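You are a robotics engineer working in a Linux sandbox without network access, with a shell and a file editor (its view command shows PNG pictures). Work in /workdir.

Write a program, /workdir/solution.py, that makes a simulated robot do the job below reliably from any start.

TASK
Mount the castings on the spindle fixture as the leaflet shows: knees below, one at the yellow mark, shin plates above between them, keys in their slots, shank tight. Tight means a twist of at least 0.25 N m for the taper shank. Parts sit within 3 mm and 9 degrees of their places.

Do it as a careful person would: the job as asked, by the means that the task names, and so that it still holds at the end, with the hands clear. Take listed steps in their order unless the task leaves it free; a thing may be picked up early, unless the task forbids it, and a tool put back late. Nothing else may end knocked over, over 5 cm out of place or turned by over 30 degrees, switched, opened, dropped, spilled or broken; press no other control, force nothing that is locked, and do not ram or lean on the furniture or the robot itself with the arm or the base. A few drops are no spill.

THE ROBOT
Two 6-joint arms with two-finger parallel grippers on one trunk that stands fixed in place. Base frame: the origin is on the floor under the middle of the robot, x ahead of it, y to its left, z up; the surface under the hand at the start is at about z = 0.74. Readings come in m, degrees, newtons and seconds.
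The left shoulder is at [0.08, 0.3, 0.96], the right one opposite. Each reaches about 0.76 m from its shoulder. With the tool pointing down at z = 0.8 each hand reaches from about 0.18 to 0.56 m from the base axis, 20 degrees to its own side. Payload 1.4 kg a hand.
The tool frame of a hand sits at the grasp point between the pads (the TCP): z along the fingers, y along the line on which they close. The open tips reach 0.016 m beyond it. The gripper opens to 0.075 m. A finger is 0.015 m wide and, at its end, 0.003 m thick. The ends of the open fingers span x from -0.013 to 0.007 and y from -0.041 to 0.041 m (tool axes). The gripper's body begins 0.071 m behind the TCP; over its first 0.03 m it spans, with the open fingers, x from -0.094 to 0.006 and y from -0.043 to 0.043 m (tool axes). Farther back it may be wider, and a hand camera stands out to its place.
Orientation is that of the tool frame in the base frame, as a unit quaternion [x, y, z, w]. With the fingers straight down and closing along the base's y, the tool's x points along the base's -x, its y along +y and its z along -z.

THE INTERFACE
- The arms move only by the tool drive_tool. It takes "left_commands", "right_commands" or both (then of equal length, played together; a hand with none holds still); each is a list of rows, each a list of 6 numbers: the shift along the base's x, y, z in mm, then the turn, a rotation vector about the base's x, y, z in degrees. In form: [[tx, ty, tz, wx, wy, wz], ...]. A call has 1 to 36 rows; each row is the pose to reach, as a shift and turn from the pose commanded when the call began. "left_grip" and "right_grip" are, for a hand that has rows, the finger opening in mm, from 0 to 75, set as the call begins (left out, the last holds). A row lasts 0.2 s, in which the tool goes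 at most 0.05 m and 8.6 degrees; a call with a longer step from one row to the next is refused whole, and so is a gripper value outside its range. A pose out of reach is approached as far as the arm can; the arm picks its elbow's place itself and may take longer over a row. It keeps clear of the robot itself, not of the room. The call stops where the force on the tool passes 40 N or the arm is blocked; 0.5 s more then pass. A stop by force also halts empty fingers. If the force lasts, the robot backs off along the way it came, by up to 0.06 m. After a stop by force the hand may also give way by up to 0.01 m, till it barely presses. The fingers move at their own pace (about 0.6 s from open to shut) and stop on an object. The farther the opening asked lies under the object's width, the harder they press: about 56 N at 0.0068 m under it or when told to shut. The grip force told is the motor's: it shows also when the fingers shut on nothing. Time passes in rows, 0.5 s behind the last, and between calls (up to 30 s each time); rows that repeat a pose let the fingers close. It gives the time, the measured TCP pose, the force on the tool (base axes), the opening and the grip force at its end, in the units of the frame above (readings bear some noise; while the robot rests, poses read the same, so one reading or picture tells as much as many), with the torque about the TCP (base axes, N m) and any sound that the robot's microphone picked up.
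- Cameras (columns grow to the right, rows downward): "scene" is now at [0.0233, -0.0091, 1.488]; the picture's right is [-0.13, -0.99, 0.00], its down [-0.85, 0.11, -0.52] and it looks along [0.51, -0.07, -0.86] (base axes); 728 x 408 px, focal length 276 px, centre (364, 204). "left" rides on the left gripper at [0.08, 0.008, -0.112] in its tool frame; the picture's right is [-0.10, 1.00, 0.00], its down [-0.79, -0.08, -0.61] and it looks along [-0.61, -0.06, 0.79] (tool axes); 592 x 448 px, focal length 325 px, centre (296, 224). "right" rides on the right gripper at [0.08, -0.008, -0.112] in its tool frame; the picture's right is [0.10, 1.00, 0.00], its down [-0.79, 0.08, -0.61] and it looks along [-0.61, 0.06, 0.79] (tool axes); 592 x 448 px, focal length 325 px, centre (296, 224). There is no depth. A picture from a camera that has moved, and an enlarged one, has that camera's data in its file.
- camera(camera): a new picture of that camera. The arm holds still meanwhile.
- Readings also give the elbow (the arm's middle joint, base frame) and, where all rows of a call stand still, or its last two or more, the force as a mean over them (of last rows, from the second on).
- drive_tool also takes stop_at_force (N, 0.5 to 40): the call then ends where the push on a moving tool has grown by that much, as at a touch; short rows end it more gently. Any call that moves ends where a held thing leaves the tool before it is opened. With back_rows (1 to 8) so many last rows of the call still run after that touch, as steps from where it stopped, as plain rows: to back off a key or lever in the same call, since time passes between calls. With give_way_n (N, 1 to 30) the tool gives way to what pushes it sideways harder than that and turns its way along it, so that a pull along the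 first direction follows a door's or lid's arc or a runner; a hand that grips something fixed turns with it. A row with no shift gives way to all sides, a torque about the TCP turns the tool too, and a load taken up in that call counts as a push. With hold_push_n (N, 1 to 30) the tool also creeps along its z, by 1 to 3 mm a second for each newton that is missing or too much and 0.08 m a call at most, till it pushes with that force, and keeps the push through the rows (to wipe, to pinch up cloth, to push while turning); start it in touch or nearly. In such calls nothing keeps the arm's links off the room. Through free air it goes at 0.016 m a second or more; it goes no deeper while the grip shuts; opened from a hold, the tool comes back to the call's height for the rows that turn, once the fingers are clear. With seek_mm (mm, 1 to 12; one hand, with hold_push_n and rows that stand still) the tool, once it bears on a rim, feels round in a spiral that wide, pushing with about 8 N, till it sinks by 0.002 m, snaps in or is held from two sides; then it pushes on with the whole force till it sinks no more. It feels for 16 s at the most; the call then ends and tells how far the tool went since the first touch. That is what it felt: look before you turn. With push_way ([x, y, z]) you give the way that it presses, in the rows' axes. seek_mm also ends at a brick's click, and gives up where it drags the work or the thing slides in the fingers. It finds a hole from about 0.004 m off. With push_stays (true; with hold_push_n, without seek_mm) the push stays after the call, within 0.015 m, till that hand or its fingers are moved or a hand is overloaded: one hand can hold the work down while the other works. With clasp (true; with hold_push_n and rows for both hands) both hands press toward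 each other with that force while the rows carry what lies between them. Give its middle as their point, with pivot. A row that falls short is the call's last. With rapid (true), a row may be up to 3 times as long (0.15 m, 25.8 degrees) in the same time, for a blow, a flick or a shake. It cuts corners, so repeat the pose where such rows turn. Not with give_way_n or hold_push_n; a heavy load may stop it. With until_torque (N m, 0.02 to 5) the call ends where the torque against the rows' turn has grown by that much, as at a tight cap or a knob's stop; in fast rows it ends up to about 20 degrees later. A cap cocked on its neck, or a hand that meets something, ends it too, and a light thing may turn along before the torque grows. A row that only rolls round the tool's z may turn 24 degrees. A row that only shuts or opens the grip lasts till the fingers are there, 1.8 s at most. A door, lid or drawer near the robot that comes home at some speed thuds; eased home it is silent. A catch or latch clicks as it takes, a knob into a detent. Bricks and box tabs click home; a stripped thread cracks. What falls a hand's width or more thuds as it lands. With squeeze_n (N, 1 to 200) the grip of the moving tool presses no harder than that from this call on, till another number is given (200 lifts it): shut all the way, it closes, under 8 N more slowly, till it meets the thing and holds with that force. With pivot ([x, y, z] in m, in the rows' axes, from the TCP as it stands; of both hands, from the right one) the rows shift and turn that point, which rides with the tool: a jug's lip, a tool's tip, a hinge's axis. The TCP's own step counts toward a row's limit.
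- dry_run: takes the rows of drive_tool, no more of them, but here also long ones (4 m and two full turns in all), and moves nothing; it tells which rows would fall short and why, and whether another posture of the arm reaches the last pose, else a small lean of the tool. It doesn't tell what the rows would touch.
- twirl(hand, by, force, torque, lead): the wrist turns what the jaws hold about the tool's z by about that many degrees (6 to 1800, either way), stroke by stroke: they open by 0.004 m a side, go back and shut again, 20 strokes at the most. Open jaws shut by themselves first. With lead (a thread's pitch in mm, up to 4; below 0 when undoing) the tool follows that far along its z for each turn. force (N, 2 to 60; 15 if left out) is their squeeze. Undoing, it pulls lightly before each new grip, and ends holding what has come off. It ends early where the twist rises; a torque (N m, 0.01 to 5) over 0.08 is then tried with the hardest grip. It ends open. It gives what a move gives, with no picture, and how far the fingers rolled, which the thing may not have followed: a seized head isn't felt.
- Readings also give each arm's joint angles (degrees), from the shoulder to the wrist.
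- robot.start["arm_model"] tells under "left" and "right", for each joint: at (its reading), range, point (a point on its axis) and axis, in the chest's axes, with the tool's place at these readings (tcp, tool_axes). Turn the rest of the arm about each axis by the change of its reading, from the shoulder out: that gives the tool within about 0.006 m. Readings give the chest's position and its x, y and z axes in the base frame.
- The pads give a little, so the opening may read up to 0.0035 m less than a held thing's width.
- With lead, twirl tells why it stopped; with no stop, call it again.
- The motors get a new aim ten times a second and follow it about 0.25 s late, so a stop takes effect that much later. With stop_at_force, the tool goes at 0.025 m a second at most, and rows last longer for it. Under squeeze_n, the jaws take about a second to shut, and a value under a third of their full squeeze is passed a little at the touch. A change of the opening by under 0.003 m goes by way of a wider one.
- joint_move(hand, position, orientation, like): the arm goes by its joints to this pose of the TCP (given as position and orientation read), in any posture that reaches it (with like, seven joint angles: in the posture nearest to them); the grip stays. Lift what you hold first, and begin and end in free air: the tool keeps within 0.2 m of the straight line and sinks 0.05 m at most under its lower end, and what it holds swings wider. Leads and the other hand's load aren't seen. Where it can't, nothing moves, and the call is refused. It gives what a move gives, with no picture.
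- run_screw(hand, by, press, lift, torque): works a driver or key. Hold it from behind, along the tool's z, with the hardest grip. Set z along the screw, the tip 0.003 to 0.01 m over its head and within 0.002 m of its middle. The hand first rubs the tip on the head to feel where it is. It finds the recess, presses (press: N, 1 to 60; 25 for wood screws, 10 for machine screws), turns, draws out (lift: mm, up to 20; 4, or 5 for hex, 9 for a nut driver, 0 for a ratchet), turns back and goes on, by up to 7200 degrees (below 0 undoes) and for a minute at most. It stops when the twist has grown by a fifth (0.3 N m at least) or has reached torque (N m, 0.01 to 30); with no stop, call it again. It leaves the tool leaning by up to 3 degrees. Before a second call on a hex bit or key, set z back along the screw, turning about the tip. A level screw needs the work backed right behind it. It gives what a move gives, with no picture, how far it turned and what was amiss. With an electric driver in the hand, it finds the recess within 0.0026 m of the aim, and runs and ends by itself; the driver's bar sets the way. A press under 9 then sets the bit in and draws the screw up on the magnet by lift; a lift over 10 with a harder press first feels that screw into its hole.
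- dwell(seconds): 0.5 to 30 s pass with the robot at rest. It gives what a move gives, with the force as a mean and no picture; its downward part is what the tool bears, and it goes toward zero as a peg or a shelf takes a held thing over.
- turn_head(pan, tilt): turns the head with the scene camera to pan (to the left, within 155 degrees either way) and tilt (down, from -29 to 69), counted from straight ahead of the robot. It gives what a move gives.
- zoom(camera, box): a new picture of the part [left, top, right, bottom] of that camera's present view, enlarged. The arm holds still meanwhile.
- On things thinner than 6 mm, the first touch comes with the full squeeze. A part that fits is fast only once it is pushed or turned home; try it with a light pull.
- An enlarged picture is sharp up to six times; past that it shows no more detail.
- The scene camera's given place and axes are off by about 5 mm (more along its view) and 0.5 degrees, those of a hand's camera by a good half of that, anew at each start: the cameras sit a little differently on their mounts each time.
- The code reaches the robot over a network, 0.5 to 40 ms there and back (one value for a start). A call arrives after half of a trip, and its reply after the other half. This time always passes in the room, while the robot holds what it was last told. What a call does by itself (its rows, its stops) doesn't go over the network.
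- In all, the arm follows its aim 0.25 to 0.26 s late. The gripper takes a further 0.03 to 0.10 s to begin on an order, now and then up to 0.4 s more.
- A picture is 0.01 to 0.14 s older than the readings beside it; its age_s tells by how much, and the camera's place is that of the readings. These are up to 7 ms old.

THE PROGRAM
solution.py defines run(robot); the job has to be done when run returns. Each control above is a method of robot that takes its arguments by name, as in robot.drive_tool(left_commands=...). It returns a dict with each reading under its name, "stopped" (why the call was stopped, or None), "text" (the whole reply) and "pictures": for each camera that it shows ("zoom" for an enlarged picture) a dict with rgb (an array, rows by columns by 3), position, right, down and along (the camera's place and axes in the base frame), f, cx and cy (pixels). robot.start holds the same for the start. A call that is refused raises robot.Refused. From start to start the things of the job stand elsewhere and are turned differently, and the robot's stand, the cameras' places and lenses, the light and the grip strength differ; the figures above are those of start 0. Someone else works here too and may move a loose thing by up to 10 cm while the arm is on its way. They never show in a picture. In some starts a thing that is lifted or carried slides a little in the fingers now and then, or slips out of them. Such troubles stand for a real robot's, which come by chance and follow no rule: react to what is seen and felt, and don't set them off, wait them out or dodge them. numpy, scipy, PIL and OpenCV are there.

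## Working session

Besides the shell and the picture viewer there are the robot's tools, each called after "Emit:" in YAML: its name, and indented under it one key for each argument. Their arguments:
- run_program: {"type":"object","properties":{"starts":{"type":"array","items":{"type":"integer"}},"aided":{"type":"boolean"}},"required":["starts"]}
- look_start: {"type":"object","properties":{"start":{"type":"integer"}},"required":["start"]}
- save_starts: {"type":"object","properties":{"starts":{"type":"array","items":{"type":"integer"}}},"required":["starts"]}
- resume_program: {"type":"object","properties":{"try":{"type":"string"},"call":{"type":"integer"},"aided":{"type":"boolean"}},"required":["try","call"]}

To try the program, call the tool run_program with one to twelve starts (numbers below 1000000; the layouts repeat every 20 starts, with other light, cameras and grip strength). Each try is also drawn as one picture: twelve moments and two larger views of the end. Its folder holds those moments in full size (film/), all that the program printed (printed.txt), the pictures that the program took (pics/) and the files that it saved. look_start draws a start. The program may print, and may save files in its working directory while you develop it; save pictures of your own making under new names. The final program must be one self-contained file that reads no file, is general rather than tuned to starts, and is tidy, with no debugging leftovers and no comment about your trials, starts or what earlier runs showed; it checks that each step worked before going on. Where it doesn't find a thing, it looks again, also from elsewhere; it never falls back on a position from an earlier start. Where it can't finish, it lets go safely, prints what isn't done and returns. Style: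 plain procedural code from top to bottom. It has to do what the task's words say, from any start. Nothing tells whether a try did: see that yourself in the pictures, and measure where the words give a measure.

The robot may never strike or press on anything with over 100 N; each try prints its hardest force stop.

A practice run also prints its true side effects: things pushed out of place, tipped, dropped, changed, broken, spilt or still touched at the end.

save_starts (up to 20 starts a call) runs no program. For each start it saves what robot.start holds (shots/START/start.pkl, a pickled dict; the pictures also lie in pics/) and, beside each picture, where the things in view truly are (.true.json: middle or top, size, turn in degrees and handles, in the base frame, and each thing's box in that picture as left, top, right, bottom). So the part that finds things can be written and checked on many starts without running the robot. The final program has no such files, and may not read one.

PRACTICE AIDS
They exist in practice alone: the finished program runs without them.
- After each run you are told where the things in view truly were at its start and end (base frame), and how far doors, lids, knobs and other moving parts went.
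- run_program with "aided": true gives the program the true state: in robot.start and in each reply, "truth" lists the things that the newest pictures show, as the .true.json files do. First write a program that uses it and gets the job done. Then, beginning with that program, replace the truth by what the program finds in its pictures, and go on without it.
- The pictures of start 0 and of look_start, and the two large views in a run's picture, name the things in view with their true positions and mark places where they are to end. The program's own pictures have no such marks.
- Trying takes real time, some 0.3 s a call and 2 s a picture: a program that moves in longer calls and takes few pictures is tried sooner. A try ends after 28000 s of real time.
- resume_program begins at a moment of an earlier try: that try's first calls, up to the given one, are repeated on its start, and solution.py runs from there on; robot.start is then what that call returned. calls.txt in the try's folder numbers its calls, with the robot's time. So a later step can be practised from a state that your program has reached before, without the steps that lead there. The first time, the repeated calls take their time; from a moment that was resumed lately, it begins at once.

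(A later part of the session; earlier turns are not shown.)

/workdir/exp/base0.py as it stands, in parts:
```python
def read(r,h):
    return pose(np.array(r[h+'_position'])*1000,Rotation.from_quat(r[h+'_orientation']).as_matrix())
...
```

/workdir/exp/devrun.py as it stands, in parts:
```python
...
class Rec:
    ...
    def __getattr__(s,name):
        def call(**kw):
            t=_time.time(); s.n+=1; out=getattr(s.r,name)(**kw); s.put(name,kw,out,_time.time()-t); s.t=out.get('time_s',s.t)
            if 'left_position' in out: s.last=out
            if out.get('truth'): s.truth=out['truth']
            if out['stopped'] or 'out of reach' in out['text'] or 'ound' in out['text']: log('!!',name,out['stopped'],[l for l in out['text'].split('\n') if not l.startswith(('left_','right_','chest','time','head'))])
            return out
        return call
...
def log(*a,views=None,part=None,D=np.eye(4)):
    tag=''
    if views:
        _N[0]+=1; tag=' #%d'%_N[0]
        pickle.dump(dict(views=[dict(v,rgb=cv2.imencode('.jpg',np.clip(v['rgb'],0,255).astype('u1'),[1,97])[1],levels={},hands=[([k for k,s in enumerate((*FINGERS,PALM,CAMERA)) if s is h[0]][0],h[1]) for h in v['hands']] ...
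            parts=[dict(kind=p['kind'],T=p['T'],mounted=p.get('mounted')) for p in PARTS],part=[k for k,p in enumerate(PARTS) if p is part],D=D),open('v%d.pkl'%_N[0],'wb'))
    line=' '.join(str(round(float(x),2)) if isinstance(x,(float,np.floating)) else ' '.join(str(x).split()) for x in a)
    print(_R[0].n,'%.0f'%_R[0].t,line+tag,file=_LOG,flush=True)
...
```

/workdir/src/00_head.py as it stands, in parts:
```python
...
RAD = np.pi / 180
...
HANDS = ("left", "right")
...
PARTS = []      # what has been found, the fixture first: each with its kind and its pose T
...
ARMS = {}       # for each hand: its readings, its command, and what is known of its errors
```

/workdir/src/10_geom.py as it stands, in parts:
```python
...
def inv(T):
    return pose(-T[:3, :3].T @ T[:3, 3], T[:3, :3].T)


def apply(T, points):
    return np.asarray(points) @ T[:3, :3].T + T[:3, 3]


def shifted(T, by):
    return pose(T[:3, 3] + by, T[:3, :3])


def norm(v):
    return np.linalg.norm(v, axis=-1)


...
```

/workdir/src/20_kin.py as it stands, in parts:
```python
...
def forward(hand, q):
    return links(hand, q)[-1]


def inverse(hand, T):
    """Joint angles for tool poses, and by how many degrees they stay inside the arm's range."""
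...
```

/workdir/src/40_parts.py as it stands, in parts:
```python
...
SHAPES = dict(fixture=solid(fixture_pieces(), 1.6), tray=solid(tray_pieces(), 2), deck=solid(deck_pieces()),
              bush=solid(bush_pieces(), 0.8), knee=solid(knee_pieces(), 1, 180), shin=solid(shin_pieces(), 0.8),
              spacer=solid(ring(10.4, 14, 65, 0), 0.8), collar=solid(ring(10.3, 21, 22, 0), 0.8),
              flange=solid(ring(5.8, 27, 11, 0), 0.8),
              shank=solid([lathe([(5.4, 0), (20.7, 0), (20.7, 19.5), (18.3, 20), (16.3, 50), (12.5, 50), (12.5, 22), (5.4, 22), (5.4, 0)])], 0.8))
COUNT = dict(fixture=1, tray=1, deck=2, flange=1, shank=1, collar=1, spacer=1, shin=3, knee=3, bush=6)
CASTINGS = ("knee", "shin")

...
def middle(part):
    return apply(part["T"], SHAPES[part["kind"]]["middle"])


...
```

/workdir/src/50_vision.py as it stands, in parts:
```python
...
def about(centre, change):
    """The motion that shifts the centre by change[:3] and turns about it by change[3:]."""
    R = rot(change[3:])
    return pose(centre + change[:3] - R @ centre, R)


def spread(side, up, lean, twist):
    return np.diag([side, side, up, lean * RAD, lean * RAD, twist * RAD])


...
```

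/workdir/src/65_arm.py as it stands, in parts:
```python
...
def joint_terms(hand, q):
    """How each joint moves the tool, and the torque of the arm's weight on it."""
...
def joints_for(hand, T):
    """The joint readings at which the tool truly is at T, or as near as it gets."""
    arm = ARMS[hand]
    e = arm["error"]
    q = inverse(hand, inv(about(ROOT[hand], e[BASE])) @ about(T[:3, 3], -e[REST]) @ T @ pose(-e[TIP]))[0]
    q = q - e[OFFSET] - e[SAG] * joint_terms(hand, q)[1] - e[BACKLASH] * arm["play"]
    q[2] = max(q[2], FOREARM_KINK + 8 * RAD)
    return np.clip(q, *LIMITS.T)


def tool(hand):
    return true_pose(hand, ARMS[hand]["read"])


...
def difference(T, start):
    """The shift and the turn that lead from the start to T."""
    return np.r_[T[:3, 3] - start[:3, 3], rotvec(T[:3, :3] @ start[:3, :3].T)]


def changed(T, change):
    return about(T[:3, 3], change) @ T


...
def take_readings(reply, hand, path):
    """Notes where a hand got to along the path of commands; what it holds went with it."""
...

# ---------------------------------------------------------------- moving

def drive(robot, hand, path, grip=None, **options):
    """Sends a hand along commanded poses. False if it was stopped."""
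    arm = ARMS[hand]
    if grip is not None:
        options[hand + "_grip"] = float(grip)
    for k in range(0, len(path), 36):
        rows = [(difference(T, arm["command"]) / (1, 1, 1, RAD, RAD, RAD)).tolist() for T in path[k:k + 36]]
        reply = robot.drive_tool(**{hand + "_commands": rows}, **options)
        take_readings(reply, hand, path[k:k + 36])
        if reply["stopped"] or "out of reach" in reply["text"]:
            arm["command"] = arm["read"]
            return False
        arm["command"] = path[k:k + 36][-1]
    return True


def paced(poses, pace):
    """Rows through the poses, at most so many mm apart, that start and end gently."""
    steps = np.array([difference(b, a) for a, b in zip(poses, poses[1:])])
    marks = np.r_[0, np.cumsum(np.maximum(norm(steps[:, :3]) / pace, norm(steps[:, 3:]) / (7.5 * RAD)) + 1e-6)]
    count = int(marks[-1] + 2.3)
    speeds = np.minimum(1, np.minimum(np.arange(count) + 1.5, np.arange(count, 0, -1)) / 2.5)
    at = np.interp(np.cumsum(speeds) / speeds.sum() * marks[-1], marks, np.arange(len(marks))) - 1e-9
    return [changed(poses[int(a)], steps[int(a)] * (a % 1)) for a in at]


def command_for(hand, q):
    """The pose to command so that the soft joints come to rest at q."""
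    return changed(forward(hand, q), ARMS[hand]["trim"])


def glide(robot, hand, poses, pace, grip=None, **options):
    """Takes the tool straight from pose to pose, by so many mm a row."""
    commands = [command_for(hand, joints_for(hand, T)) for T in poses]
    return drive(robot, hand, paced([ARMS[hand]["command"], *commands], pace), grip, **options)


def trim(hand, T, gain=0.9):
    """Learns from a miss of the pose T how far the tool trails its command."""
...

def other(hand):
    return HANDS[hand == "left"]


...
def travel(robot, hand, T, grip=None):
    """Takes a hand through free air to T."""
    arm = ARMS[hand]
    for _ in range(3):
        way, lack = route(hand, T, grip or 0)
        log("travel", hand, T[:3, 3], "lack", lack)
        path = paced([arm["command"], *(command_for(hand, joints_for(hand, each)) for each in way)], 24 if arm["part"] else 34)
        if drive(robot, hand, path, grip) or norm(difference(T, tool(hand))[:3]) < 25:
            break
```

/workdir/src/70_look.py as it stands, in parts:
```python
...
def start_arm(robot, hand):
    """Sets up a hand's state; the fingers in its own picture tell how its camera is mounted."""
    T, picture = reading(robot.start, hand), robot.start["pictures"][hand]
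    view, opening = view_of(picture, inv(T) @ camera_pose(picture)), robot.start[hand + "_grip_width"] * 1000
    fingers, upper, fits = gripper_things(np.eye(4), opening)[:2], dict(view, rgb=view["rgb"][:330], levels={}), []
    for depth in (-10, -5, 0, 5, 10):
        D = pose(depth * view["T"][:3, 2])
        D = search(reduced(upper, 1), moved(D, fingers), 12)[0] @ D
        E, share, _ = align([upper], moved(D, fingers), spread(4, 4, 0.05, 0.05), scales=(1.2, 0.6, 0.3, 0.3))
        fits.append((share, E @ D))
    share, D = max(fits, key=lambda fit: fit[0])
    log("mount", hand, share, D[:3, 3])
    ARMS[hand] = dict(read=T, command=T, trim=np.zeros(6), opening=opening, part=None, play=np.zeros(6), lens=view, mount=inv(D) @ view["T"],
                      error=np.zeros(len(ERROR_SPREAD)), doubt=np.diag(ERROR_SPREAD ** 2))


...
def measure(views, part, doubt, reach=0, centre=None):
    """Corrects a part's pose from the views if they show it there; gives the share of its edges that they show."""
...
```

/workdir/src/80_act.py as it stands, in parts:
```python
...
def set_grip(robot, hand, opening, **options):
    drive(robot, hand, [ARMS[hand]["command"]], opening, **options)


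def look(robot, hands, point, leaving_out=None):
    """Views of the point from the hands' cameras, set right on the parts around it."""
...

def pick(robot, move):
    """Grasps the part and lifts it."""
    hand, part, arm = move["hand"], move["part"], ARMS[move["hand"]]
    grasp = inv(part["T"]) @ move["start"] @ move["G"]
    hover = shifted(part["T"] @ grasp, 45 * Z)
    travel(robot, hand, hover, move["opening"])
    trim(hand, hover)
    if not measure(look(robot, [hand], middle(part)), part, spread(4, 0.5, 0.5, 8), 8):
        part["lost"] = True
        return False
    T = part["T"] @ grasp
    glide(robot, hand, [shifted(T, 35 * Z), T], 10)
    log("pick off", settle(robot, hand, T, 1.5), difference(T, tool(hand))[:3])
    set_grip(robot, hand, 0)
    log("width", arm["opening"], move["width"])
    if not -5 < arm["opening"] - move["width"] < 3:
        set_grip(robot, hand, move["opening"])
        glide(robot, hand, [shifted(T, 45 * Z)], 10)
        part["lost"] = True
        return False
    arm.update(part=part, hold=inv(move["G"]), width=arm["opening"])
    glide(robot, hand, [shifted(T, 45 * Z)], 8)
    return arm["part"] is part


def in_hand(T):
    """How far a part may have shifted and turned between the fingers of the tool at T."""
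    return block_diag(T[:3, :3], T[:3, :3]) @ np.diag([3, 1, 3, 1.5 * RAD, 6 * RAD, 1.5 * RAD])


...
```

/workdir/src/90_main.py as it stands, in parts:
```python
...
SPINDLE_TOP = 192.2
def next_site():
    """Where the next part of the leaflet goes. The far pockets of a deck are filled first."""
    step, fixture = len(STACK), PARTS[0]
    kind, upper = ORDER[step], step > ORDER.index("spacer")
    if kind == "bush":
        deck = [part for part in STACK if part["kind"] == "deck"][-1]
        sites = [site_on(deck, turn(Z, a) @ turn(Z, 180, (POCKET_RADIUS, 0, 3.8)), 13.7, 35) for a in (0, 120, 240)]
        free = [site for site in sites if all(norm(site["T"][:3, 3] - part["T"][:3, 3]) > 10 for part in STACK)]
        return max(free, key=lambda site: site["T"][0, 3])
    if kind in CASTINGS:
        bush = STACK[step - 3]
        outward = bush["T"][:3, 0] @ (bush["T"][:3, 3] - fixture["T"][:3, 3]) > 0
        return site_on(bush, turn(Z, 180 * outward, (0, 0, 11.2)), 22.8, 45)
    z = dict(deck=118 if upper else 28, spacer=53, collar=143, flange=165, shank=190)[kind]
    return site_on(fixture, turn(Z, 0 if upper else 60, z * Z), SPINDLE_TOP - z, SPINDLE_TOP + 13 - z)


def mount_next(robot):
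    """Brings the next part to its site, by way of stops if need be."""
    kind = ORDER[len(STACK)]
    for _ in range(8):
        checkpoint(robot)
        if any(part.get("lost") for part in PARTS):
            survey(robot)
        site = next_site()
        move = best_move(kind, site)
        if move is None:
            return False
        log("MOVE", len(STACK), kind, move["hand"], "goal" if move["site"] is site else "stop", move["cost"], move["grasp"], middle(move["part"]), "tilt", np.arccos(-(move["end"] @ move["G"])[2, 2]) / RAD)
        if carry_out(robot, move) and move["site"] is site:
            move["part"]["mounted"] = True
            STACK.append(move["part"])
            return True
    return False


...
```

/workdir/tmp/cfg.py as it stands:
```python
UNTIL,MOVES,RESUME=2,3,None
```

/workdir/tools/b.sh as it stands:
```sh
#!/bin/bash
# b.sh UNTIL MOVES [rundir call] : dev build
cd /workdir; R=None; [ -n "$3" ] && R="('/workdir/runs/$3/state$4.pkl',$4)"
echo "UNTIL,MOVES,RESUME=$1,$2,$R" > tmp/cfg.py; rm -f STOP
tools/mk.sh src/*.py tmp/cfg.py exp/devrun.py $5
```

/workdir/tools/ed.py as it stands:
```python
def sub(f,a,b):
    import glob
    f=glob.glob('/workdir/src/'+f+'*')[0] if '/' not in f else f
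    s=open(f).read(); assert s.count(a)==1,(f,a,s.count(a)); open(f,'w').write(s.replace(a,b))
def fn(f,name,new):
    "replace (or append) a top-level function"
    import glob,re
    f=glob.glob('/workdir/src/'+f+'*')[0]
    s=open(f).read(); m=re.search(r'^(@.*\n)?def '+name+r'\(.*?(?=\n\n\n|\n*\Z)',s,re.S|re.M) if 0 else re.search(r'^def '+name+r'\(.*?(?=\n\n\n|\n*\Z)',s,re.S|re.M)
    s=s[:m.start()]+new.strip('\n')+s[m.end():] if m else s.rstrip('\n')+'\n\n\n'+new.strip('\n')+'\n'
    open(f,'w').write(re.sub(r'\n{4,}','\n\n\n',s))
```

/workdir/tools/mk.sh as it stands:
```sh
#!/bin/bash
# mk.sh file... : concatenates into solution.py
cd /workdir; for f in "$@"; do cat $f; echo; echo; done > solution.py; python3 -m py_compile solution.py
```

View /workdir/tmp/a.png

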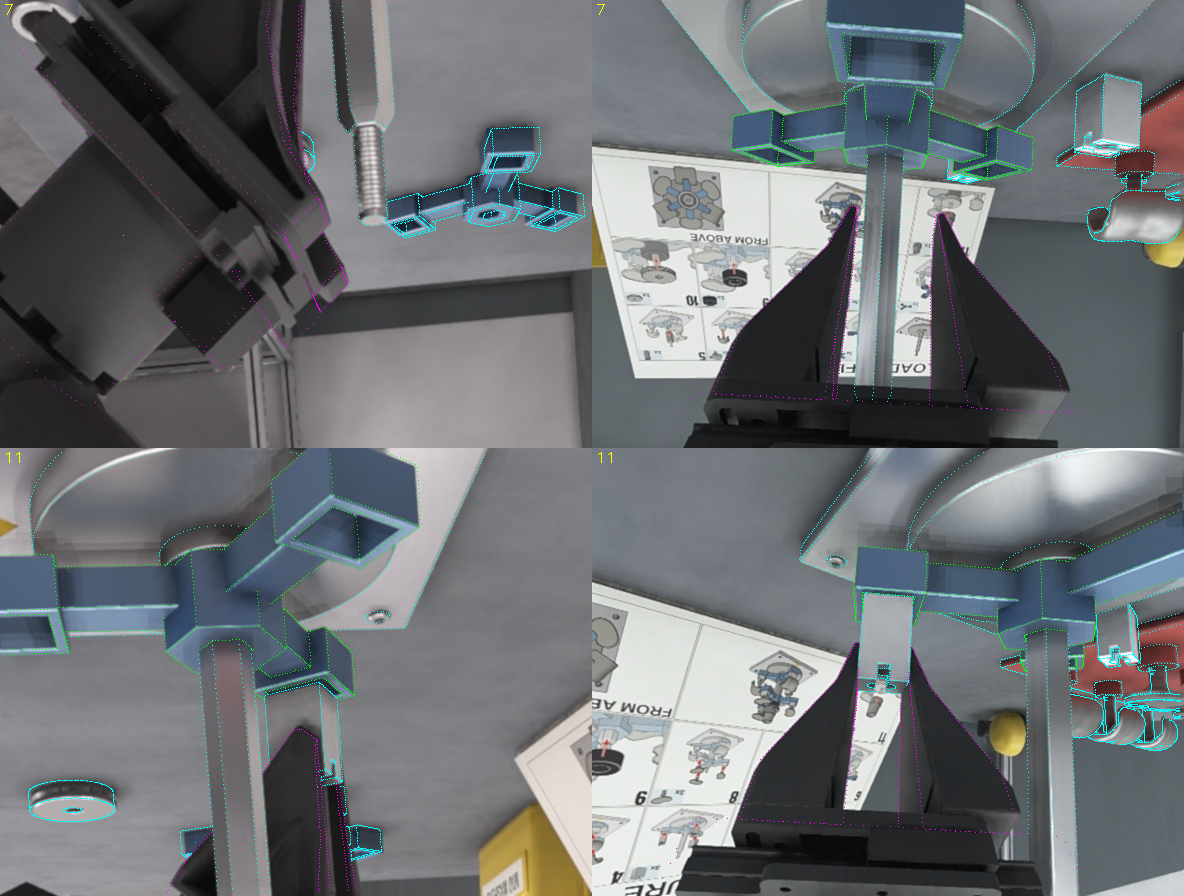

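```bash
cd /workdir && python3 - <<'EOF'
exec(open('/workdir/tools/ed.py').read())
s=open('src/65_arm.py').read()
a=s.index('# ---------------------------------------------------------------- moving'); b=s.index('def other(hand)')
s=s[:a]+'''# ---------------------------------------------------------------- moving

STIFFNESS = np.array([80, 80, 80, 10, 10, 10]) * 1000.0
FRICTION = np.array([0.22, 0.2, 0.32, 0.32, 0.32, 0.3]) * RAD


def drive(robot, hand, commands, grip=None, **options):
    """Sends a hand along commanded poses. False if it was stopped."""
    arm, path = ARMS[hand], []
    for start, T in zip([arm["command"], *commands], commands):
        step = difference(T, start)
        count = int(max(norm(step[:3]) / 48, norm(step[3:]) / (8.4 * RAD))) + 1
        path += [changed(start, step * (k + 1) / count) for k in range(count)]
    if grip is not None:
        options[hand + "_grip"] = float(grip)
    for k in range(0, len(path), 36):
        rows = [(difference(T, arm["command"]) / (1, 1, 1, RAD, RAD, RAD)).tolist() for T in path[k:k + 36]]
        reply = robot.drive_tool(**{hand + "_commands": rows}, **options)
        take_readings(reply, hand, path[k:k + 36])
        if reply["stopped"] or "out of reach" in reply["text"]:
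            arm.update(command=arm["read"], aim=arm["read"], sent=inverse(hand, arm["read"])[0], lead=np.zeros(6))
            return False
        arm["command"] = path[k:k + 36][-1]
    return True


def paced(poses, pace):
    """Rows through the poses, at most so many mm apart, that start and end gently."""
    steps = np.array([difference(b, a) for a, b in zip(poses, poses[1:])])
    marks = np.r_[0, np.cumsum(np.maximum(norm(steps[:, :3]) / pace, norm(steps[:, 3:]) / (7.5 * RAD)) + 1e-6)]
    count = int(marks[-1] + 2.3)
    speeds = np.minimum(1, np.minimum(np.arange(count) + 1.5, np.arange(count, 0, -1)) / 2.5)
    at = np.interp(np.cumsum(speeds) / speeds.sum() * marks[-1], marks, np.arange(len(marks))) - 1e-9
    return [changed(poses[int(a)], steps[int(a)] * (a % 1)) for a in at]


def next_command(hand, T, press):
    """The command that brings the soft joints to the reading T: ahead of their friction, and bearing the held part.

    With press, the part is also pushed straight down at its middle by so many newtons."""
    arm, q = ARMS[hand], inverse(hand, T)[0]
    J, torque = joint_terms(hand, q)
    q = q + arm["trim"]
    arm["lead"] = np.clip(arm["lead"] + (q - arm["sent"]) / (0.75 * FRICTION), -1, 1)
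    arm.update(aim=T, sent=q)
    if arm["part"]:
        force = (WEIGHT[arm["part"]["kind"]] - press) * Z
        lever = T[:3, :3] @ apply(arm["hold"], SHAPES[arm["part"]["kind"]]["middle"] * Z)
        q = q + np.r_[force, np.cross(lever, force)] @ J / STIFFNESS
    return forward(hand, q + arm["lead"] * (FRICTION + abs(torque) * (0, 0.035 * RAD, 0, 0, 0, 0)))


def glide(robot, hand, poses, pace, grip=None, press=0, **options):
    """Takes the tool straight from pose to pose, by so many mm a row."""
    aims = paced([ARMS[hand]["aim"], *(forward(hand, joints_for(hand, T)) for T in poses)], pace)
    return drive(robot, hand, [next_command(hand, T, press) for T in aims], grip, **options)


def trim(hand, T, gain):
    """Learns from a miss of the pose T how far the joints trail their commands."""
    arm = ARMS[hand]
    miss = joints_for(hand, T) - joints_for(hand, tool(hand))
    arm["trim"] = np.clip(arm["trim"] + gain * np.clip(miss, -2 * RAD, 2 * RAD), -3 * RAD, 3 * RAD)


def settle(robot, hand, T, within, tries):
    """Corrects the tool until it is so near to T; its height counts for less."""
    for _ in range(tries):
        if norm(difference(T, tool(hand))[:3] * (1, 1, 0.6)) > within:
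            trim(hand, T, 0.7)
            glide(robot, hand, [T], 4)


'''+s[b:]
open('src/65_arm.py','w').write(s)
sub('65','''        path = paced([arm["command"], *(command_for(hand, joints_for(hand, each)) for each in way)], 24 if arm["part"] else 34)
        if drive(robot, hand, path, grip) or''','''        if glide(robot, hand, way, 24 if arm["part"] else 34, grip) or''')
sub('65','''    arm = ARMS[hand]
    for _ in range(3):
        way''','''    arm = ARMS[hand]
    arm["trim"] = arm["trim"] / 2
    for _ in range(3):
        way''')
sub('70','''dict(read=T, command=T, trim=np.zeros(6), opening=opening, part=None, play=np.zeros(6), lens=view, mount=inv(D) @ view["T"],
                      error''','''dict(read=T, command=T, aim=T, sent=inverse(hand, T)[0], trim=np.zeros(6), lead=np.zeros(6), play=np.zeros(6),
                      opening=opening, part=None, lens=view, mount=inv(D) @ view["T"],
                      error''')
sub('40','CASTINGS = (','WEIGHT = dict(deck=1.3, flange=0.6, shank=0.8, collar=0.3, spacer=0.4, shin=0.4, knee=0.8, bush=0.3)\nCASTINGS = (')
fn('80','pick','''
def pick(robot, move):
    """Grasps the part and lifts it."""
    hand, part, arm = move["hand"], move["part"], ARMS[move["hand"]]
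    grasp = inv(part["T"]) @ move["start"] @ move["G"]
    hover = shifted(part["T"] @ grasp, 45 * Z)
    travel(robot, hand, hover, move["opening"])
    trim(hand, hover, 0.5)
    if not measure(look(robot, [hand], middle(part)), part, spread(4, 0.5, 0.5, 8), 8):
        part["lost"] = True
        return False
    T = part["T"] @ grasp
    glide(robot, hand, [shifted(T, 35 * Z), T], 10)
    log("pick off", difference(tool(hand), T)[:3])
    settle(robot, hand, T, 1.5, 3)
    set_grip(robot, hand, 0)
    log("width", arm["opening"], move["width"], difference(tool(hand), T)[:3])
    if not -5 < arm["opening"] - move["width"] < 3:
        set_grip(robot, hand, move["opening"])
        glide(robot, hand, [shifted(T, 45 * Z)], 10)
        part["lost"] = True
        return False
    arm.update(part=part, hold=inv(move["G"]), width=arm["opening"])
    glide(robot, hand, [shifted(T, 45 * Z)], 8)
    log("lifted", part["kind"], difference(tool(hand), shifted(T, 45 * Z))[:3], arm["trim"] / RAD)
    return arm["part"] is part
''')
fn('80','spiral','''
def wiggle(T, centre, radius, degrees):
    """Poses that circle round T twice, while they twist to and fro about the centre."""
    angles = np.linspace(0, 4 * np.pi, 13)[1:]
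    sizes = np.minimum(1, 2 * np.sin(angles / 4))
    return [about(centre, size * np.r_[radius * np.cos(a), radius * np.sin(a), 0, 0, 0, degrees * RAD * np.sin(0.75 * a)]) @ T
            for a, size in zip(angles, sizes)]
''')
fn('80','place','''
def seated(move, height=0):
    """The tool pose that holds the part so high above its seat."""
    support = move["site"]["support"]
    return shifted((support["T"] if support else np.eye(4)) @ move["seat"] @ inv(ARMS[move["placer"]]["hold"]), height * Z)


def off_seat(move):
    """How far the held part is from its seat."""
    hold = ARMS[move["placer"]]["hold"]
    return difference(tool(move["placer"]) @ hold, seated(move) @ hold)


def line_up(robot, move, reach):
    """Measures how the part sits in the fingers, and where its site is."""
    hand, part, support = move["placer"], move["part"], move["site"]["support"]
    views = look(robot, HANDS if support else [hand], part["T"][:3, 3] - 10 * Z, part)
    if support and support is not PARTS[0]:
        measure(views, support, PLAY[support["kind"]], centre=support["T"][:3, 3])
    seen = measure(views, part, in_hand(tool(hand)), reach, tool(hand)[:3, 3])
    ARMS[hand]["hold"] = inv(tool(hand)) @ part["T"]
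    log("off", off_seat(move) / (1, 1, 1, RAD, RAD, RAD), ARMS[hand]["trim"] / RAD)
    return seen


PLAY = dict(deck=spread(0.03, 0.03, 0.3, 1), bush=spread(0.7, 0.3, 0.3, 2), tray=spread(2, 0.3, 0.1, 1))


def enter(robot, move):
    """Lowers the part onto the rim of its site and works it about until it is in."""
    hand, depth, arm = move["placer"], move["site"]["depth"], ARMS[move["placer"]]
    glide(robot, hand, [seated(move, depth + 3)], 4)
    settle(robot, hand, seated(move, depth + 3), 1.2, 2)
    log("settled", off_seat(move) / (1, 1, 1, RAD, RAD, RAD))
    free_trim, T = arm["trim"], seated(move, depth - 5)
    for radius in (0, 0, 1.5, 0, 2.5, 3.5):
        glide(robot, hand, wiggle(T, move["part"]["T"][:3, 3], radius, 1.5 * radius) if radius else [T], 2.5)
        log("down", radius, off_seat(move) / (1, 1, 1, RAD, RAD, RAD))
        if off_seat(move)[2] < depth - 2.5 or not arm["part"]:
            break
        trim(hand, seated(move, off_seat(move)[2] - 0.5), 0.7)
    arm["trim"] = free_trim
    return off_seat(move)[2] < depth - 2.5


def slide(robot, move, goal):
    """Slides the part up or down to a height above its seat. Where it binds, it is eased along its own axis."""
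    hand, stalls = move["placer"], 0
    way = np.sign(goal - off_seat(move)[2])
    while stalls < 3 and ARMS[hand]["part"] and way * (goal - off_seat(move)[2]) > 1.5:
        height = off_seat(move)[2]
        aim_at = height + np.clip(goal + 2 * way - height, -30, 14)
        glide(robot, hand, [seated(move, aim_at)], 5)
        log("slide", aim_at, off_seat(move) / (1, 1, 1, RAD, RAD, RAD))
        now = off_seat(move)[2]
        if way * (aim_at - now) > 3.5:
            stalls += way * (now - height) < 5
            glide(robot, hand, wiggle(seated(move, now + 2 * way), move["part"]["T"][:3, 3], 1 + stalls, 3 + 3 * stalls), 4, press=-way * (1 + stalls))
            log("eased", off_seat(move) / (1, 1, 1, RAD, RAD, RAD))
    return way * (goal - off_seat(move)[2]) < 2


def release(robot, hand):
    """Lets go where the hand is, and rises clear."""
    T = tool(hand)
    glide(robot, hand, [T], 4)
    ARMS[hand]["part"] = None
    glide(robot, hand, [T], 4, min(ARMS[hand]["width"] + 14, 75))
    glide(robot, hand, [shifted(T, 40 * Z)], 10)


def place(robot, move):
    """Brings the held part over its site, lines it up by sight, lets it in and looks whether it sits."""
    hand, part, site, arm = move["placer"], move["part"], move["site"], ARMS[move["placer"]]
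    support, depth = site["support"], site["depth"]
    move["seat"] = inv(support["T"]) @ move["end"] if support else move["end"]
    travel(robot, hand, seated(move, site["rise"]))
    trim(hand, seated(move, site["rise"]), 0.7)
    for attempt in range(4):
        if not arm["part"]:
            return False
        glide(robot, hand, [seated(move, depth + 10)], 8)
        settle(robot, hand, seated(move, depth + 10), 2.5, 1)
        line_up(robot, move, 6)
        if not support:
            glide(robot, hand, [seated(move, -2)], 3)
            break
        if enter(robot, move) and (slide(robot, move, 0) or attempt == 3 or not slide(robot, move, depth)):
            break
    if not arm["part"]:
        return False
    wanted = seated(move) @ arm["hold"]
    release(robot, hand)
    part["T"] = wanted
    if not measure(look(robot, HANDS if support else [hand], middle(part), part), part, spread(1, 1.5, 1.5, 4), 5):
        part["lost"] = True
        return False
    off = difference(part["T"], wanted)
    log("PLACED", part["kind"], off[:3], off[3:] / RAD)
    sits = norm(off[:3]) < 2.5 and norm(off[3:]) < 7 * RAD
    if sits and support is PARTS[0]:
        part["T"] = changed(wanted, off * (0, 0, 0, 0, 0, 1))
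    return sits
''')
sub('90','SPINDLE_TOP - z, SPINDLE_TOP + 13 - z','SPINDLE_TOP - z, SPINDLE_TOP + 20 - z')
sub('90','move["grasp"], middle','int(move["grasp"][1]), middle')
sub('/workdir/exp/devrun.py',"[l for l in out['text'].split('\\n') if not l.startswith(('left_','right_','chest','time','head'))]","[l for l in out['text'].split('\\n') if not l.startswith(('left','right','chest','time','head','stop'))]")
sub('/workdir/exp/devrun.py',"out['stopped'],[l","str(out['stopped'])[:80],[l")
EOF
cat > tools/l.sh <<'EOF'
#!/bin/bash
# l.sh run [from] [to]: short log
f=$(ls -d /workdir/runs/$1*|head -1)/log.txt
awk -v a=${2:-0} -v b=${3:-99999} '!($1 ~ /^[0-9]+$/) || ($1>=a && $1<=b)' $f | awk '!($3=="bearings" && $5>0.42) && !($3=="travel" && $NF<0.5) && $3!="checkpoint"' | cut -d' ' -f1,3- | sed 's/\[ /[/g; s/\. /  /g; s/  */ /g' | cut -c1-200
EOF
chmod +x tools/l.sh; tools/b.sh 8 11
```

```text
(no output)
```

Emit:
run_program:
  starts: [17]
  aided: true

```text
start 17: the program ran to its end; ended at 361 s after 231 calls; force stops 0; side effects: none; picture: runs/013_start17/film.png
truly, at the start (base frame, m): star deck middle [0.466, -0.274, 0.752], turned 108.0 degrees; socket bush middle [0.331, 0.119, 0.757], turned -111.0 degrees; small knee casting middle [0.548, 0.263, 0.781], turned -97.0 degrees; socket bush middle [0.386, 0.132, 0.757], turned 103.0 degrees; small knee casting middle [0.551, 0.178, 0.781], turned -89.0 degrees; socket bush middle [0.552, -0.037, 0.757], turned -26.0 degrees; small knee casting middle [0.554, 0.093, 0.781], turned -81.0 degrees; star deck middle [0.53, -0.535, 0.752], turned 52.0 degrees; socket bush middle [0.356, 0.317, 0.757], turned -159.0 degrees; small shin plate middle [0.468, 0.26, 0.77],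 turned -97.0 degrees; socket bush middle [0.47, 0.017, 0.757], turned 77.0 degrees; small shin plate middle [0.471, 0.175, 0.77], turned -89.0 degrees; socket bush middle [0.303, 0.359, 0.757], turned -44.0 degrees; small shin plate middle [0.474, 0.09, 0.77], turned -81.0 degrees; spacer tube middle [0.314, -0.185, 0.772], turned 127.0 degrees; collar middle [0.301, -0.307, 0.751], turned -14.0 degrees
truly, at the end (base frame, m): star deck middle [0.455, -0.112, 0.782], turned 30.0 degrees; socket bush middle [0.331, 0.119, 0.757], turned -111.0 degrees; small knee casting middle [0.482, -0.04, 0.819], turned 150.0 degrees; socket bush middle [0.386, 0.132, 0.757], turned 103.0 degrees; small knee casting middle [0.482, -0.16, 0.819], turned 31.0 degrees; socket bush middle [0.482, -0.042, 0.791], turned -30.0 degrees; small knee casting middle [0.379, -0.099, 0.819], turned -92.0 degrees; star deck middle [0.53, -0.535, 0.752], turned 52.0 degrees; socket bush middle [0.38, -0.099, 0.791], turned 90.0 degrees; small shin plate middle [0.468, 0.26, 0.77], turned -97.0 degrees; socket bush middle [0.481, -0.159, 0.791], turned -150.0 degrees; small shin plate middle [0.471, 0.175, 0.77], turned -89.0 degrees; socket bush middle [0.303, 0.359, 0.757], turned -44.0 degrees; small shin plate middle [0.473, 0.09, 0.77], turned -81.0 degrees; spacer tube middle [0.447, -0.1, 0.827], turned 144.0 degrees; collar middle [0.301, -0.307, 0.751], turned -14.0 degrees
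stack 8
```

```bash
cd /workdir && tools/l.sh 013 23; tools/b.sh 17 14 013_start17 231
```

```text
23 MOVE 0 deck right goal 2.82 23 [477 -268.6 750.7] tilt 45.0
23 watch left 2.66 10.38
26 measure deck 0.72 [0.2 1.8 -0.5] [-0.1 0.2 0.1] #2
27 pick off [-0.3 1.3 0.2]
28 width 17.8 17.8 [0.1 1.5 0.3]
29 lifted deck [-0.7 1.6 -0.5] [0 0 -0.3 0.4 0 -0.1]
34 measure deck 0.63 [-1.6 -0.2 -0.6] [-0.1 0.5 -0.2] #3
34 off [-1.8 -2.2 174.1 -0.4 0.1 -0.6] [0.2 -0.3 -0.5 -0.3 0.6 0.2]
35 settled [-1 -0.6 167.7 -0.5 0.2 -0.3]
36 down 0 [-0.5 -0.5 160.3 -0.5 0.2 -0.3]
37 slide 130.25 [-0.3 -0 131.9 -0.5 0.2 -0.3]
38 slide 101.94 [0.5 -0.6 102.4 -0.6 -0.2 -0.4]
39 slide 72.43 [0.7 -0.6 72.8 -0.6 -0.3 -0.4]
40 slide 42.76 [0.6 0.6 44.2 -0.5 -0.5 -0.1]
41 slide 14.21 [0.6 0.9 15.5 -0.5 -0.5 -0.1]
42 slide -2.0 [1.1 1.5 2 -0.2 -0.7 -0.1]
43 eased [-0.2 3.1 1.8 0.2 -0.1 0.2]
44 slide -2.0 [0.9 1.7 2.2 -0 -0.3 -0.2]
45 eased [0.1 2.4 1.7 0.2 -0.3 -0.3]
46 slide -2.0 [1.1 2.2 2 0.2 -0.5 -0.3]
47 eased [-0.4 3.4 1.2 0.4 -0.1 -0.1]
52 measure deck 0.7 [-0 0 0.3] [-0.1 -0 -0.5] #4
52 PLACED deck [-0 -0.1 0.3] [-0.1 -0 -0.5]
52 MOVE 1 bush left goal 0.26 62 [560.5 -28.3 756.7] tilt 35.0
52 watch right 2.34 inf
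55 measure bush 0.73 [-1.3 0.7 -0.1] [-0.4 -0.2 -0.7] #5
56 pick off [-2 -0.4 -1.3]
58 width 18.5 19 [0 -0.7 -0.5]
59 lifted bush [2.3 -1.3 1.8] [-0.1 -0.1 -0 -0.3 0 -0.1]
64 measure deck 0.66 [-0 0 -0.] [0.1 -0.1 -0 ] #6
64 measure bush 0.67 [1.6 -1 -0.7] [0.5 -0.2 -0.8] #7
64 off [0.4 -1.3 24.8 0.3 -0.3 -0.7] [-0.2 -0.2 -0.2 0.1 -0.2 -0.3]
67 settled [-1.2 0.3 14.6 -0 0.3 0.3]
68 down 0 [-2.4 -1.1 9.6 0 0 0.1]
69 slide -2.0 [-1.5 -1.9 0.3 -0.1 0 0 ]
74 measure bush 0.7 [0.1 -0.5 0 ] [0.5 -0.6 -0 ] #8
74 PLACED bush [0.3 -0.3 0 ] [0.5 -0.6 -0 ]
74 MOVE 2 bush right goal 1.92 21 [477.6 24.9 756.9] tilt 30.03
74 watch left 3.84 inf
77 measure bush 0.81 [0.3 0.5 -0.2] [-0 -0.7 -0.1] #9
78 pick off [1.9 2.6 1.1]
82 width 23.8 24 [-3 -1.8 -2.4]
83 lifted bush [-0.7 -0.7 1.9] [-0.1 -0.3 0.4 -0.1 -0.2 -0.1]
87 measure deck 0.66 [-0 0.1 0.1] [-0.3 0 -0.1] #10
87 measure bush 0.64 [-1.9 3.1 -0.2] [-0.1 0.5 0.5] #11
87 off [-3.6 4.9 20.6 0.1 0.5 0.3] [-0.1 -0.5 -0.1 0.3 0.1 0 ]
89 settled [0.1 -0.4 16.6 -0 -0.1 0.1]
90 down 0 [1.1 -0 13.3 0 -0.4 0.1]
91 down 0 [0.4 -0.1 12.9 -0.1 0.1 0.1]
92 down 1.5 [-0.5 -0.8 10.2 -0.2 0 -0 ]
93 slide -2.0 [-0.7 0.3 0.4 -0.2 -0.2 0.1]
98 measure bush 0.67 [-0.3 0.3 -0.2] [-0.1 0.4 0 ] #12
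98 PLACED bush [-0.4 0.3 -0.2] [-0.1 0.4 0 ]
98 MOVE 3 bush left goal 0.25 63 [360.9 325.2 756.7] tilt 40.2
98 watch right 2.86 inf
101 measure bush 0.73 [0.2 -0 0.5] [0.2 -0.7 -0.6] #13
102 pick off [0.2 1.9 -0.1]
105 width 18.6 19 [0.4 -1.4 0.4]
106 lifted bush [2.9 -2.8 4.1] [0.2 -0.3 -0.1 0.1 -0.2 0.2]
110 measure deck 0.67 [0 0 0.] [-0 0.1 -0.1] #14
110 measure bush 0.57 [-0 1 0.1] [1.6 -0.2 0.4] #15
110 off [0.2 -0.6 25 1.8 -0.6 0.8] [0.2 -0.5 0.2 0 0.2 0.3]
112 settled [-0.3 0.3 15.8 0.1 -0.1 -0.1]
113 down 0 [0.4 0.9 9 0.2 0.1 -0.1]
114 slide -2.0 [-0.1 0.4 -0.5 -0.1 0.1 -0.1]
119 measure bush 0.57 [0.6 -0.8 0.1] [-0.6 -0.3 -0.9] #16
119 PLACED bush [0.7 -1 0.1] [-0.6 -0.3 -0.9]
119 MOVE 4 knee left goal 2.53 99 [552.9 273 781.2] tilt 20.32
119 watch right 3.09 8.05
122 measure knee 0.59 [0 -0.7 0.4] [-0.1 -1 0.1] #17
123 pick off [2.1 0.2 -0.2]
127 width 46.9 48.0 [-0.3 -0.2 -0.2]
128 lifted knee [-2.4 1.7 -2.5] [-0.2 -0.2 0.1 -0 -0.2 -0.4]
133 measure bush 0.69 [0 -0.1 -0.2] [-0.1 0.4 0.1] #18
133 measure knee 0.55 [2.1 -2 -1.6] [0.3 1.7 0.3] #19
133 off [1.9 -4 32.2 -0 1 -0.1] [-0.1 -0.8 0.1 -0.3 0.1 0.1]
135 settled [0.8 -0.5 26.8 0 -0 0.1]
136 down 0 [-1.5 -0.4 14.6 0.2 0.2 0 ]
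137 slide -2.0 [-0.7 -0.8 -0.2 0 -0 -0.1]
142 measure knee 0.53 [1.7 1.2 0.6] [-3 2.1 -0.4] #20
142 PLACED knee [0.5 -0.6 0.6] [-3 2.1 -0.4]
142 MOVE 5 knee left stop 3.88 19 [556.9 188.1 780.9] tilt 20.83
142 watch right 2.34 3.56
143 !! drive_tool None []
145 measure knee 0.51 [-1.1 -1.2 1 ] [-0 -0.5 0.8] #21
146 pick off [-0.1 2 -1.1]
148 width 50.3 50.6 [-1.1 0.6 -2.4]
149 lifted knee [-1.5 -1.5 -2.5] [0.1 -0.3 0.1 -0.2 -0 0 ]
154 measure bush 0.67 [-0 0.6 0 ] [-0.1 0.1 -0.1] #22
154 measure knee 0.51 [-0 -3.1 0.7] [-1.6 0.4 -0.7] #23
154 off [0.6 -4.7 26.7 -1.4 0.1 -0.5] [-0.2 -0.6 -0.3 -0 0 -0 ]
157 settled [-0.4 -1.9 24.1 -0.5 -0.2 0 ]
158 down 0 [-1 -1.9 16.8 -0.5 -0.1 -0.1]
159 down 0 [-1.1 -0.4 14.4 0.1 0.1 0.1]
160 down 1.5 [0.1 0.4 14 -0 0.1 -0.2]
161 slide -2.0 [-1.5 -1.6 0.7 -0.2 0.1 -0.4]
166 measure knee 0.51 [-0.4 -0.4 -0.2] [-0.4 -1.6 -0.2] #24
166 PLACED knee [0.5 -0.6 -0.1] [-0.4 -1.6 -0.2]
166 MOVE 5 knee right goal 0.81 57 [387.7 -92.7 822.3] tilt 0.42
166 watch left 4.28 inf
169 measure knee 0.59 [-0.8 -0.7 1 ] [-0.8 0.6 0.1] #25
170 pick off [-0.1 -0.1 -2.4]
171 width 50.3 50.6 [-0.3 -2 -4 ]
172 lifted knee [-0.3 -1.8 -1.7] [-0.1 -0.3 0.3 -0.2 0 -0.2]
177 measure bush 0.63 [0.4 -0.2 -0 ] [-0.3 -0.2 -0.1] #26
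177 measure knee 0.53 [1.8 -2.1 3 ] [-1 0.1 -0.1] #27
177 off [-1.1 -2.4 36.4 -1.1 -0.3 -0.2] [0.1 -0.6 -0.3 0.1 0.1 -0.4]
178 settled [-1 -0.4 25.2 -0.3 0.4 0.2]
179 down 0 [-0.2 -0.2 19.1 -0.3 0.1 0.4]
180 slide -2.0 [-0.1 0.3 1 -0.2 0.2 0.5]
185 measure knee 0.55 [0.5 -1.1 0.7] [2.4 2.6 1 ] #28
185 PLACED knee [-1 0.3 0.8] [2.4 2.6 1 ]
185 MOVE 6 knee left goal 0.18 21 [560.4 102 781.1] tilt 30.18
185 watch right 2.47 inf
188 measure knee 0.58 [-0.3 -0.8 0.3] [-1.1 0.2 -0.9] #29
189 pick off [-3 -1.8 0 ]
191 width 50.1 50.6 [-0.5 -0.8 -1.4]
192 lifted knee [-1.3 1.3 -4 ] [-0.2 0 -0.4 0.1 0 -0.1]
196 measure bush 0.66 [-0.3 -0.4 -0.5] [-0.1 0.1 0.7] #30
196 measure knee 0.52 [2.8 1.7 0.7] [2.9 -2.8 1.8] #31
196 off [1.9 5.3 31 3.8 -2.8 0.1] [-0.1 -0.5 0.1 -0.5 -0 -0.6]
197 settled [-0.8 0.5 24.8 0.1 0.1 -0.8]
198 down 0 [-0.2 1.6 15.5 0.1 -0 -0.7]
199 slide -2.0 [0.7 2.2 0.5 0 -0 -0.6]
204 measure knee 0.6 [-0.5 0.5 1.4] [1.5 -0.9 -0.9] #32
204 PLACED knee [0 1.4 1.4] [1.5 -0.9 -0.9]
204 MOVE 7 spacer left goal 0.0 27 [322.5 -179.7 771.6] tilt 60.0
204 watch right 2.82 6.2
207 measure spacer 0.72 [0.6 -1.3 -0 ] [0.1 0.2 -0.1] #33
208 pick off [-2.7 1.3 -2.2]
211 width 27.2 28 [0.5 0.5 -0.2]
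212 lifted spacer [-0.5 4.4 -5.7] [-0.1 -0.4 0 0.1 0.2 0 ]
216 measure spacer 0.66 [-2.7 2.7 -1.6] [0 -0.9 -1.7] #34
216 off [-0.8 4.3 144.1 0.4 -0.4 -1.6] [0.1 -0.2 -0.7 -0.5 0.3 0.1]
219 settled [-0.3 -0.5 141.7 -0.1 0.2 -0.1]
220 down 0 [0.9 0.4 132.8 -0.2 0.3 -0.1]
221 slide 102.82 [1.8 1 105 -0.2 0.1 -0 ]
222 slide 75.0 [1.9 0.8 75 -0.2 0.2 -0.1]
223 slide 45.02 [0.5 0.9 49.1 -0.2 0.2 0 ]
224 eased [0.7 2.2 46.8 0.3 0.1 0 ]
225 slide 16.8 [0.3 2.5 13.9 0.3 0.4 -0.1]
226 slide -2.0 [0.5 2.3 -0.1 0.2 0.3 0 ]
231 measure spacer 0.57 [-0.1 -0.1 -0.8] [-0.9 -0.4 0.2] #35
231 PLACED spacer [0.1 -0.6 -0.8] [-0.9 -0.4 0.2]
231 END 8 real 521.99 cpu 37.48
```

Emit:
resume_program:
  try: "013_start17"
  call: 231
  aided: true

```text
start 17: the program ran to its end; ended at 778 s after 289 calls; force stops 0; side effects: none; picture: runs/014_start17/film.png
truly, at the start (base frame, m): star deck middle [0.466, -0.274, 0.752], turned 108.0 degrees; socket bush middle [0.331, 0.119, 0.757], turned -111.0 degrees; small knee casting middle [0.548, 0.263, 0.781], turned -97.0 degrees; socket bush middle [0.386, 0.132, 0.757], turned 103.0 degrees; small knee casting middle [0.551, 0.178, 0.781], turned -89.0 degrees; socket bush middle [0.552, -0.037, 0.757], turned -26.0 degrees; small knee casting middle [0.554, 0.093, 0.781], turned -81.0 degrees; star deck middle [0.53, -0.535, 0.752], turned 52.0 degrees; socket bush middle [0.356, 0.317, 0.757], turned -159.0 degrees; small shin plate middle [0.468, 0.26, 0.77], turned -97.0 degrees; socket bush middle [0.47, 0.017, 0.757], turned 77.0 degrees; small shin plate middle [0.471, 0.175, 0.77], turned -89.0 degrees; socket bush middle [0.303, 0.359, 0.757], turned -44.0 degrees; small shin plate middle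 [0.474, 0.09, 0.77], turned -81.0 degrees; spacer tube middle [0.314, -0.185, 0.772], turned 127.0 degrees; collar middle [0.301, -0.307, 0.751], turned -14.0 degrees
truly, at the end (base frame, m): star deck middle [0.455, -0.112, 0.782], turned 30.0 degrees; socket bush middle [0.413, -0.158, 0.881], turned 149.0 degrees; small knee casting middle [0.483, -0.04, 0.819], turned 151.0 degrees; socket bush middle [0.516, -0.101, 0.881], turned 89.0 degrees; small knee casting middle [0.482, -0.16, 0.819], turned 31.0 degrees; socket bush middle [0.482, -0.042, 0.791], turned -30.0 degrees; small knee casting middle [0.379, -0.099, 0.819], turned -91.0 degrees; star deck middle [0.461, -0.1, 0.872], turned 89.0 degrees; socket bush middle [0.38, -0.099, 0.791], turned 90.0 degrees; small shin plate middle [0.518, -0.1, 0.898], turned 88.0 degrees; socket bush middle [0.481, -0.159, 0.791], turned -150.0 degrees; small shin plate middle [0.415, -0.039, 0.898], turned -150.0 degrees; socket bush middle [0.415, -0.04, 0.881], turned -151.0 degrees; small shin plate middle [0.414, -0.159, 0.898], turned -32.0 degrees; spacer tube middle [0.447, -0.1, 0.827], turned 144.0 degrees; collar middle [0.447, -0.099, 0.896], turned -17.0 degrees
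stack 17
```

```bash
cd /workdir; tools/l.sh 014 | grep -E "MOVE|PLACED|END|!!|eased|down [123]|bearings|travel|lifted"; ls runs/014_start17/ | grep -v "^v" | tr '\n' ' '; ls runs/014_start17/film; tail -3 runs/014_start17/calls.txt | cut -c1-150
```

```text
231 MOVE 8 deck right goal 1.22 18 [534.7 -508.2 750.7] tilt 20.0
240 lifted deck [4 -1.3 -5.2] [0 0.4 -0 -1.6 -0.8 -0.5]
241 !! drive_tool stopped in row 10 (right hand): the held thing left the tool; the commanded pose []
241 travel right [438.5 -125 968.8] lack 0.5
250 MOVE 8 deck right goal 1.17 18 [510.4 -487.1 750.8] tilt 20.0
256 lifted deck [-0.8 1 -2.9] [0.3 -0.3 -0.1 0.3 0.1 0.2]
272 PLACED deck [0.2 -0.1 0.8] [0.5 0.4 -0.2]
272 MOVE 9 bush right goal 0.2 22 [391.6 140.1 757.1] tilt 35.0
279 lifted bush [0.5 0.5 5.3] [0.1 -0.1 -0.9 0.7 0 -0.1]
292 PLACED bush [-0.3 -0.2 -0.1] [-0.2 0.3 -1.2]
292 MOVE 10 bush right goal 0.2 59 [337.5 126.1 756.5] tilt 20.05
299 lifted bush [1.2 1 3 ] [0.1 -0.2 -0.9 0.6 0.1 0 ]
312 PLACED bush [0.4 0.1 -0 ] [-0.1 -0.5 0.3]
312 MOVE 11 bush left goal 0.2 19 [306.4 367 757.1] tilt 20.2
318 lifted bush [1.2 -0.9 1.3] [-0.4 0.2 -0.4 0.2 -0.4 -0.7]
328 down 1.5 [-0.8 0.1 8.9 -0.1 0.5 -0.5]
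334 PLACED bush [1.6 0.1 0.2] [0.1 -1 -0.7]
334 MOVE 12 shin left stop 3.3 21 [473.2 269.1 770.8] tilt 30.08
343 lifted shin [0.1 -2 0.9] [-0.4 -0.2 -0.2 0.5 -0.2 -0.4]
357 PLACED shin [0.7 -0.4 0.4] [-0.5 0.7 0.2]
357 MOVE 12 shin right goal 0.19 61 [423.7 -32.6 901.4] tilt 29.68
364 lifted shin [-2.3 2 3.3] [0.3 0 -0.9 0.5 0 0.2]
379 PLACED shin [0.6 0.5 0.6] [-0.1 0.7 0.6]
379 MOVE 13 shin right goal 0.17 22 [480.3 98.1 770.7] tilt 34.86
388 lifted shin [2.3 -1.6 3.1] [-0.1 -0 -1.1 0.6 0.1 -0.3]
400 PLACED shin [1.4 0.7 1.4] [0.6 -0.3 -1.4]
400 MOVE 14 shin left goal 0.03 20 [476.7 183.7 770.7] tilt 25.43
408 lifted shin [-0.7 -2.7 -0.4] [-0.2 -0.4 0.3 -0 -0.1 -0.4]
421 PLACED shin [1.2 0.9 1.2] [0.2 0.2 1.3]
421 MOVE 15 collar right goal 0.0 1 [309.7 -302.4 750.8] tilt 20.0
425 !! drive_tool None []
426 !! drive_tool None []
427 !! drive_tool None []
428 !! drive_tool None []
431 !! drive_tool None []
439 MOVE 15 collar right goal 0.0 1 [309.7 -302.4 750.9] tilt 20.0
443 !! drive_tool None []
444 !! drive_tool None []
445 !! drive_tool None []
446 !! drive_tool None []
449 !! drive_tool None []
457 MOVE 15 collar right goal 0.0 1 [309.7 -302.4 750.9] tilt 20.0
461 !! drive_tool None []
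462 !! drive_tool None []
463 !! drive_tool None []
464 !! drive_tool None []
467 !! drive_tool None []
475 MOVE 15 collar right goal 0.0 1 [325.1 -303.3 750.8] tilt 20.0
483 lifted collar [1.1 -0.5 0.9] [-0 -0.5 -0.2 0.1 0.3 0.2]
499 PLACED collar [-0.6 0.8 0.1] [-0.5 0.3 2.2]
499 MOVE 16 flange right goal 0.0 1 [378.4 -432.9 743.7] tilt 20.0
505 lifted flange [-2.2 0.7 -3.5] [-0.1 -0.1 -0.4 0.1 -0.3 0 ]
520 PLACED flange [0.4 -0.4 0.4] [-0.1 0.9 -4.3]
520 END 17 real 564.89 cpu 39.6
calls.txt film film.png log.pkl log.txt pics printed.txt solution.py state231.pkl state242.pkl state272.pkl state292.pkl state312.pkl state334.pkl state357.pkl state379.pkl state400.pkl state421.pkl state431.pkl state449.pkl state467.pkl state499.pkl state520.pkl 00_0s.png
01_41s.png
02_68s.png
03_109s.png
04_137s.png
05_179s.png
06_238s.png
07_300s.png
08_371s.png
09_510s.png
10_630s.png
11_778s.png
518 777.7 s drive_tool
519 777.7 s zoom
520 777.7 s zoom
```

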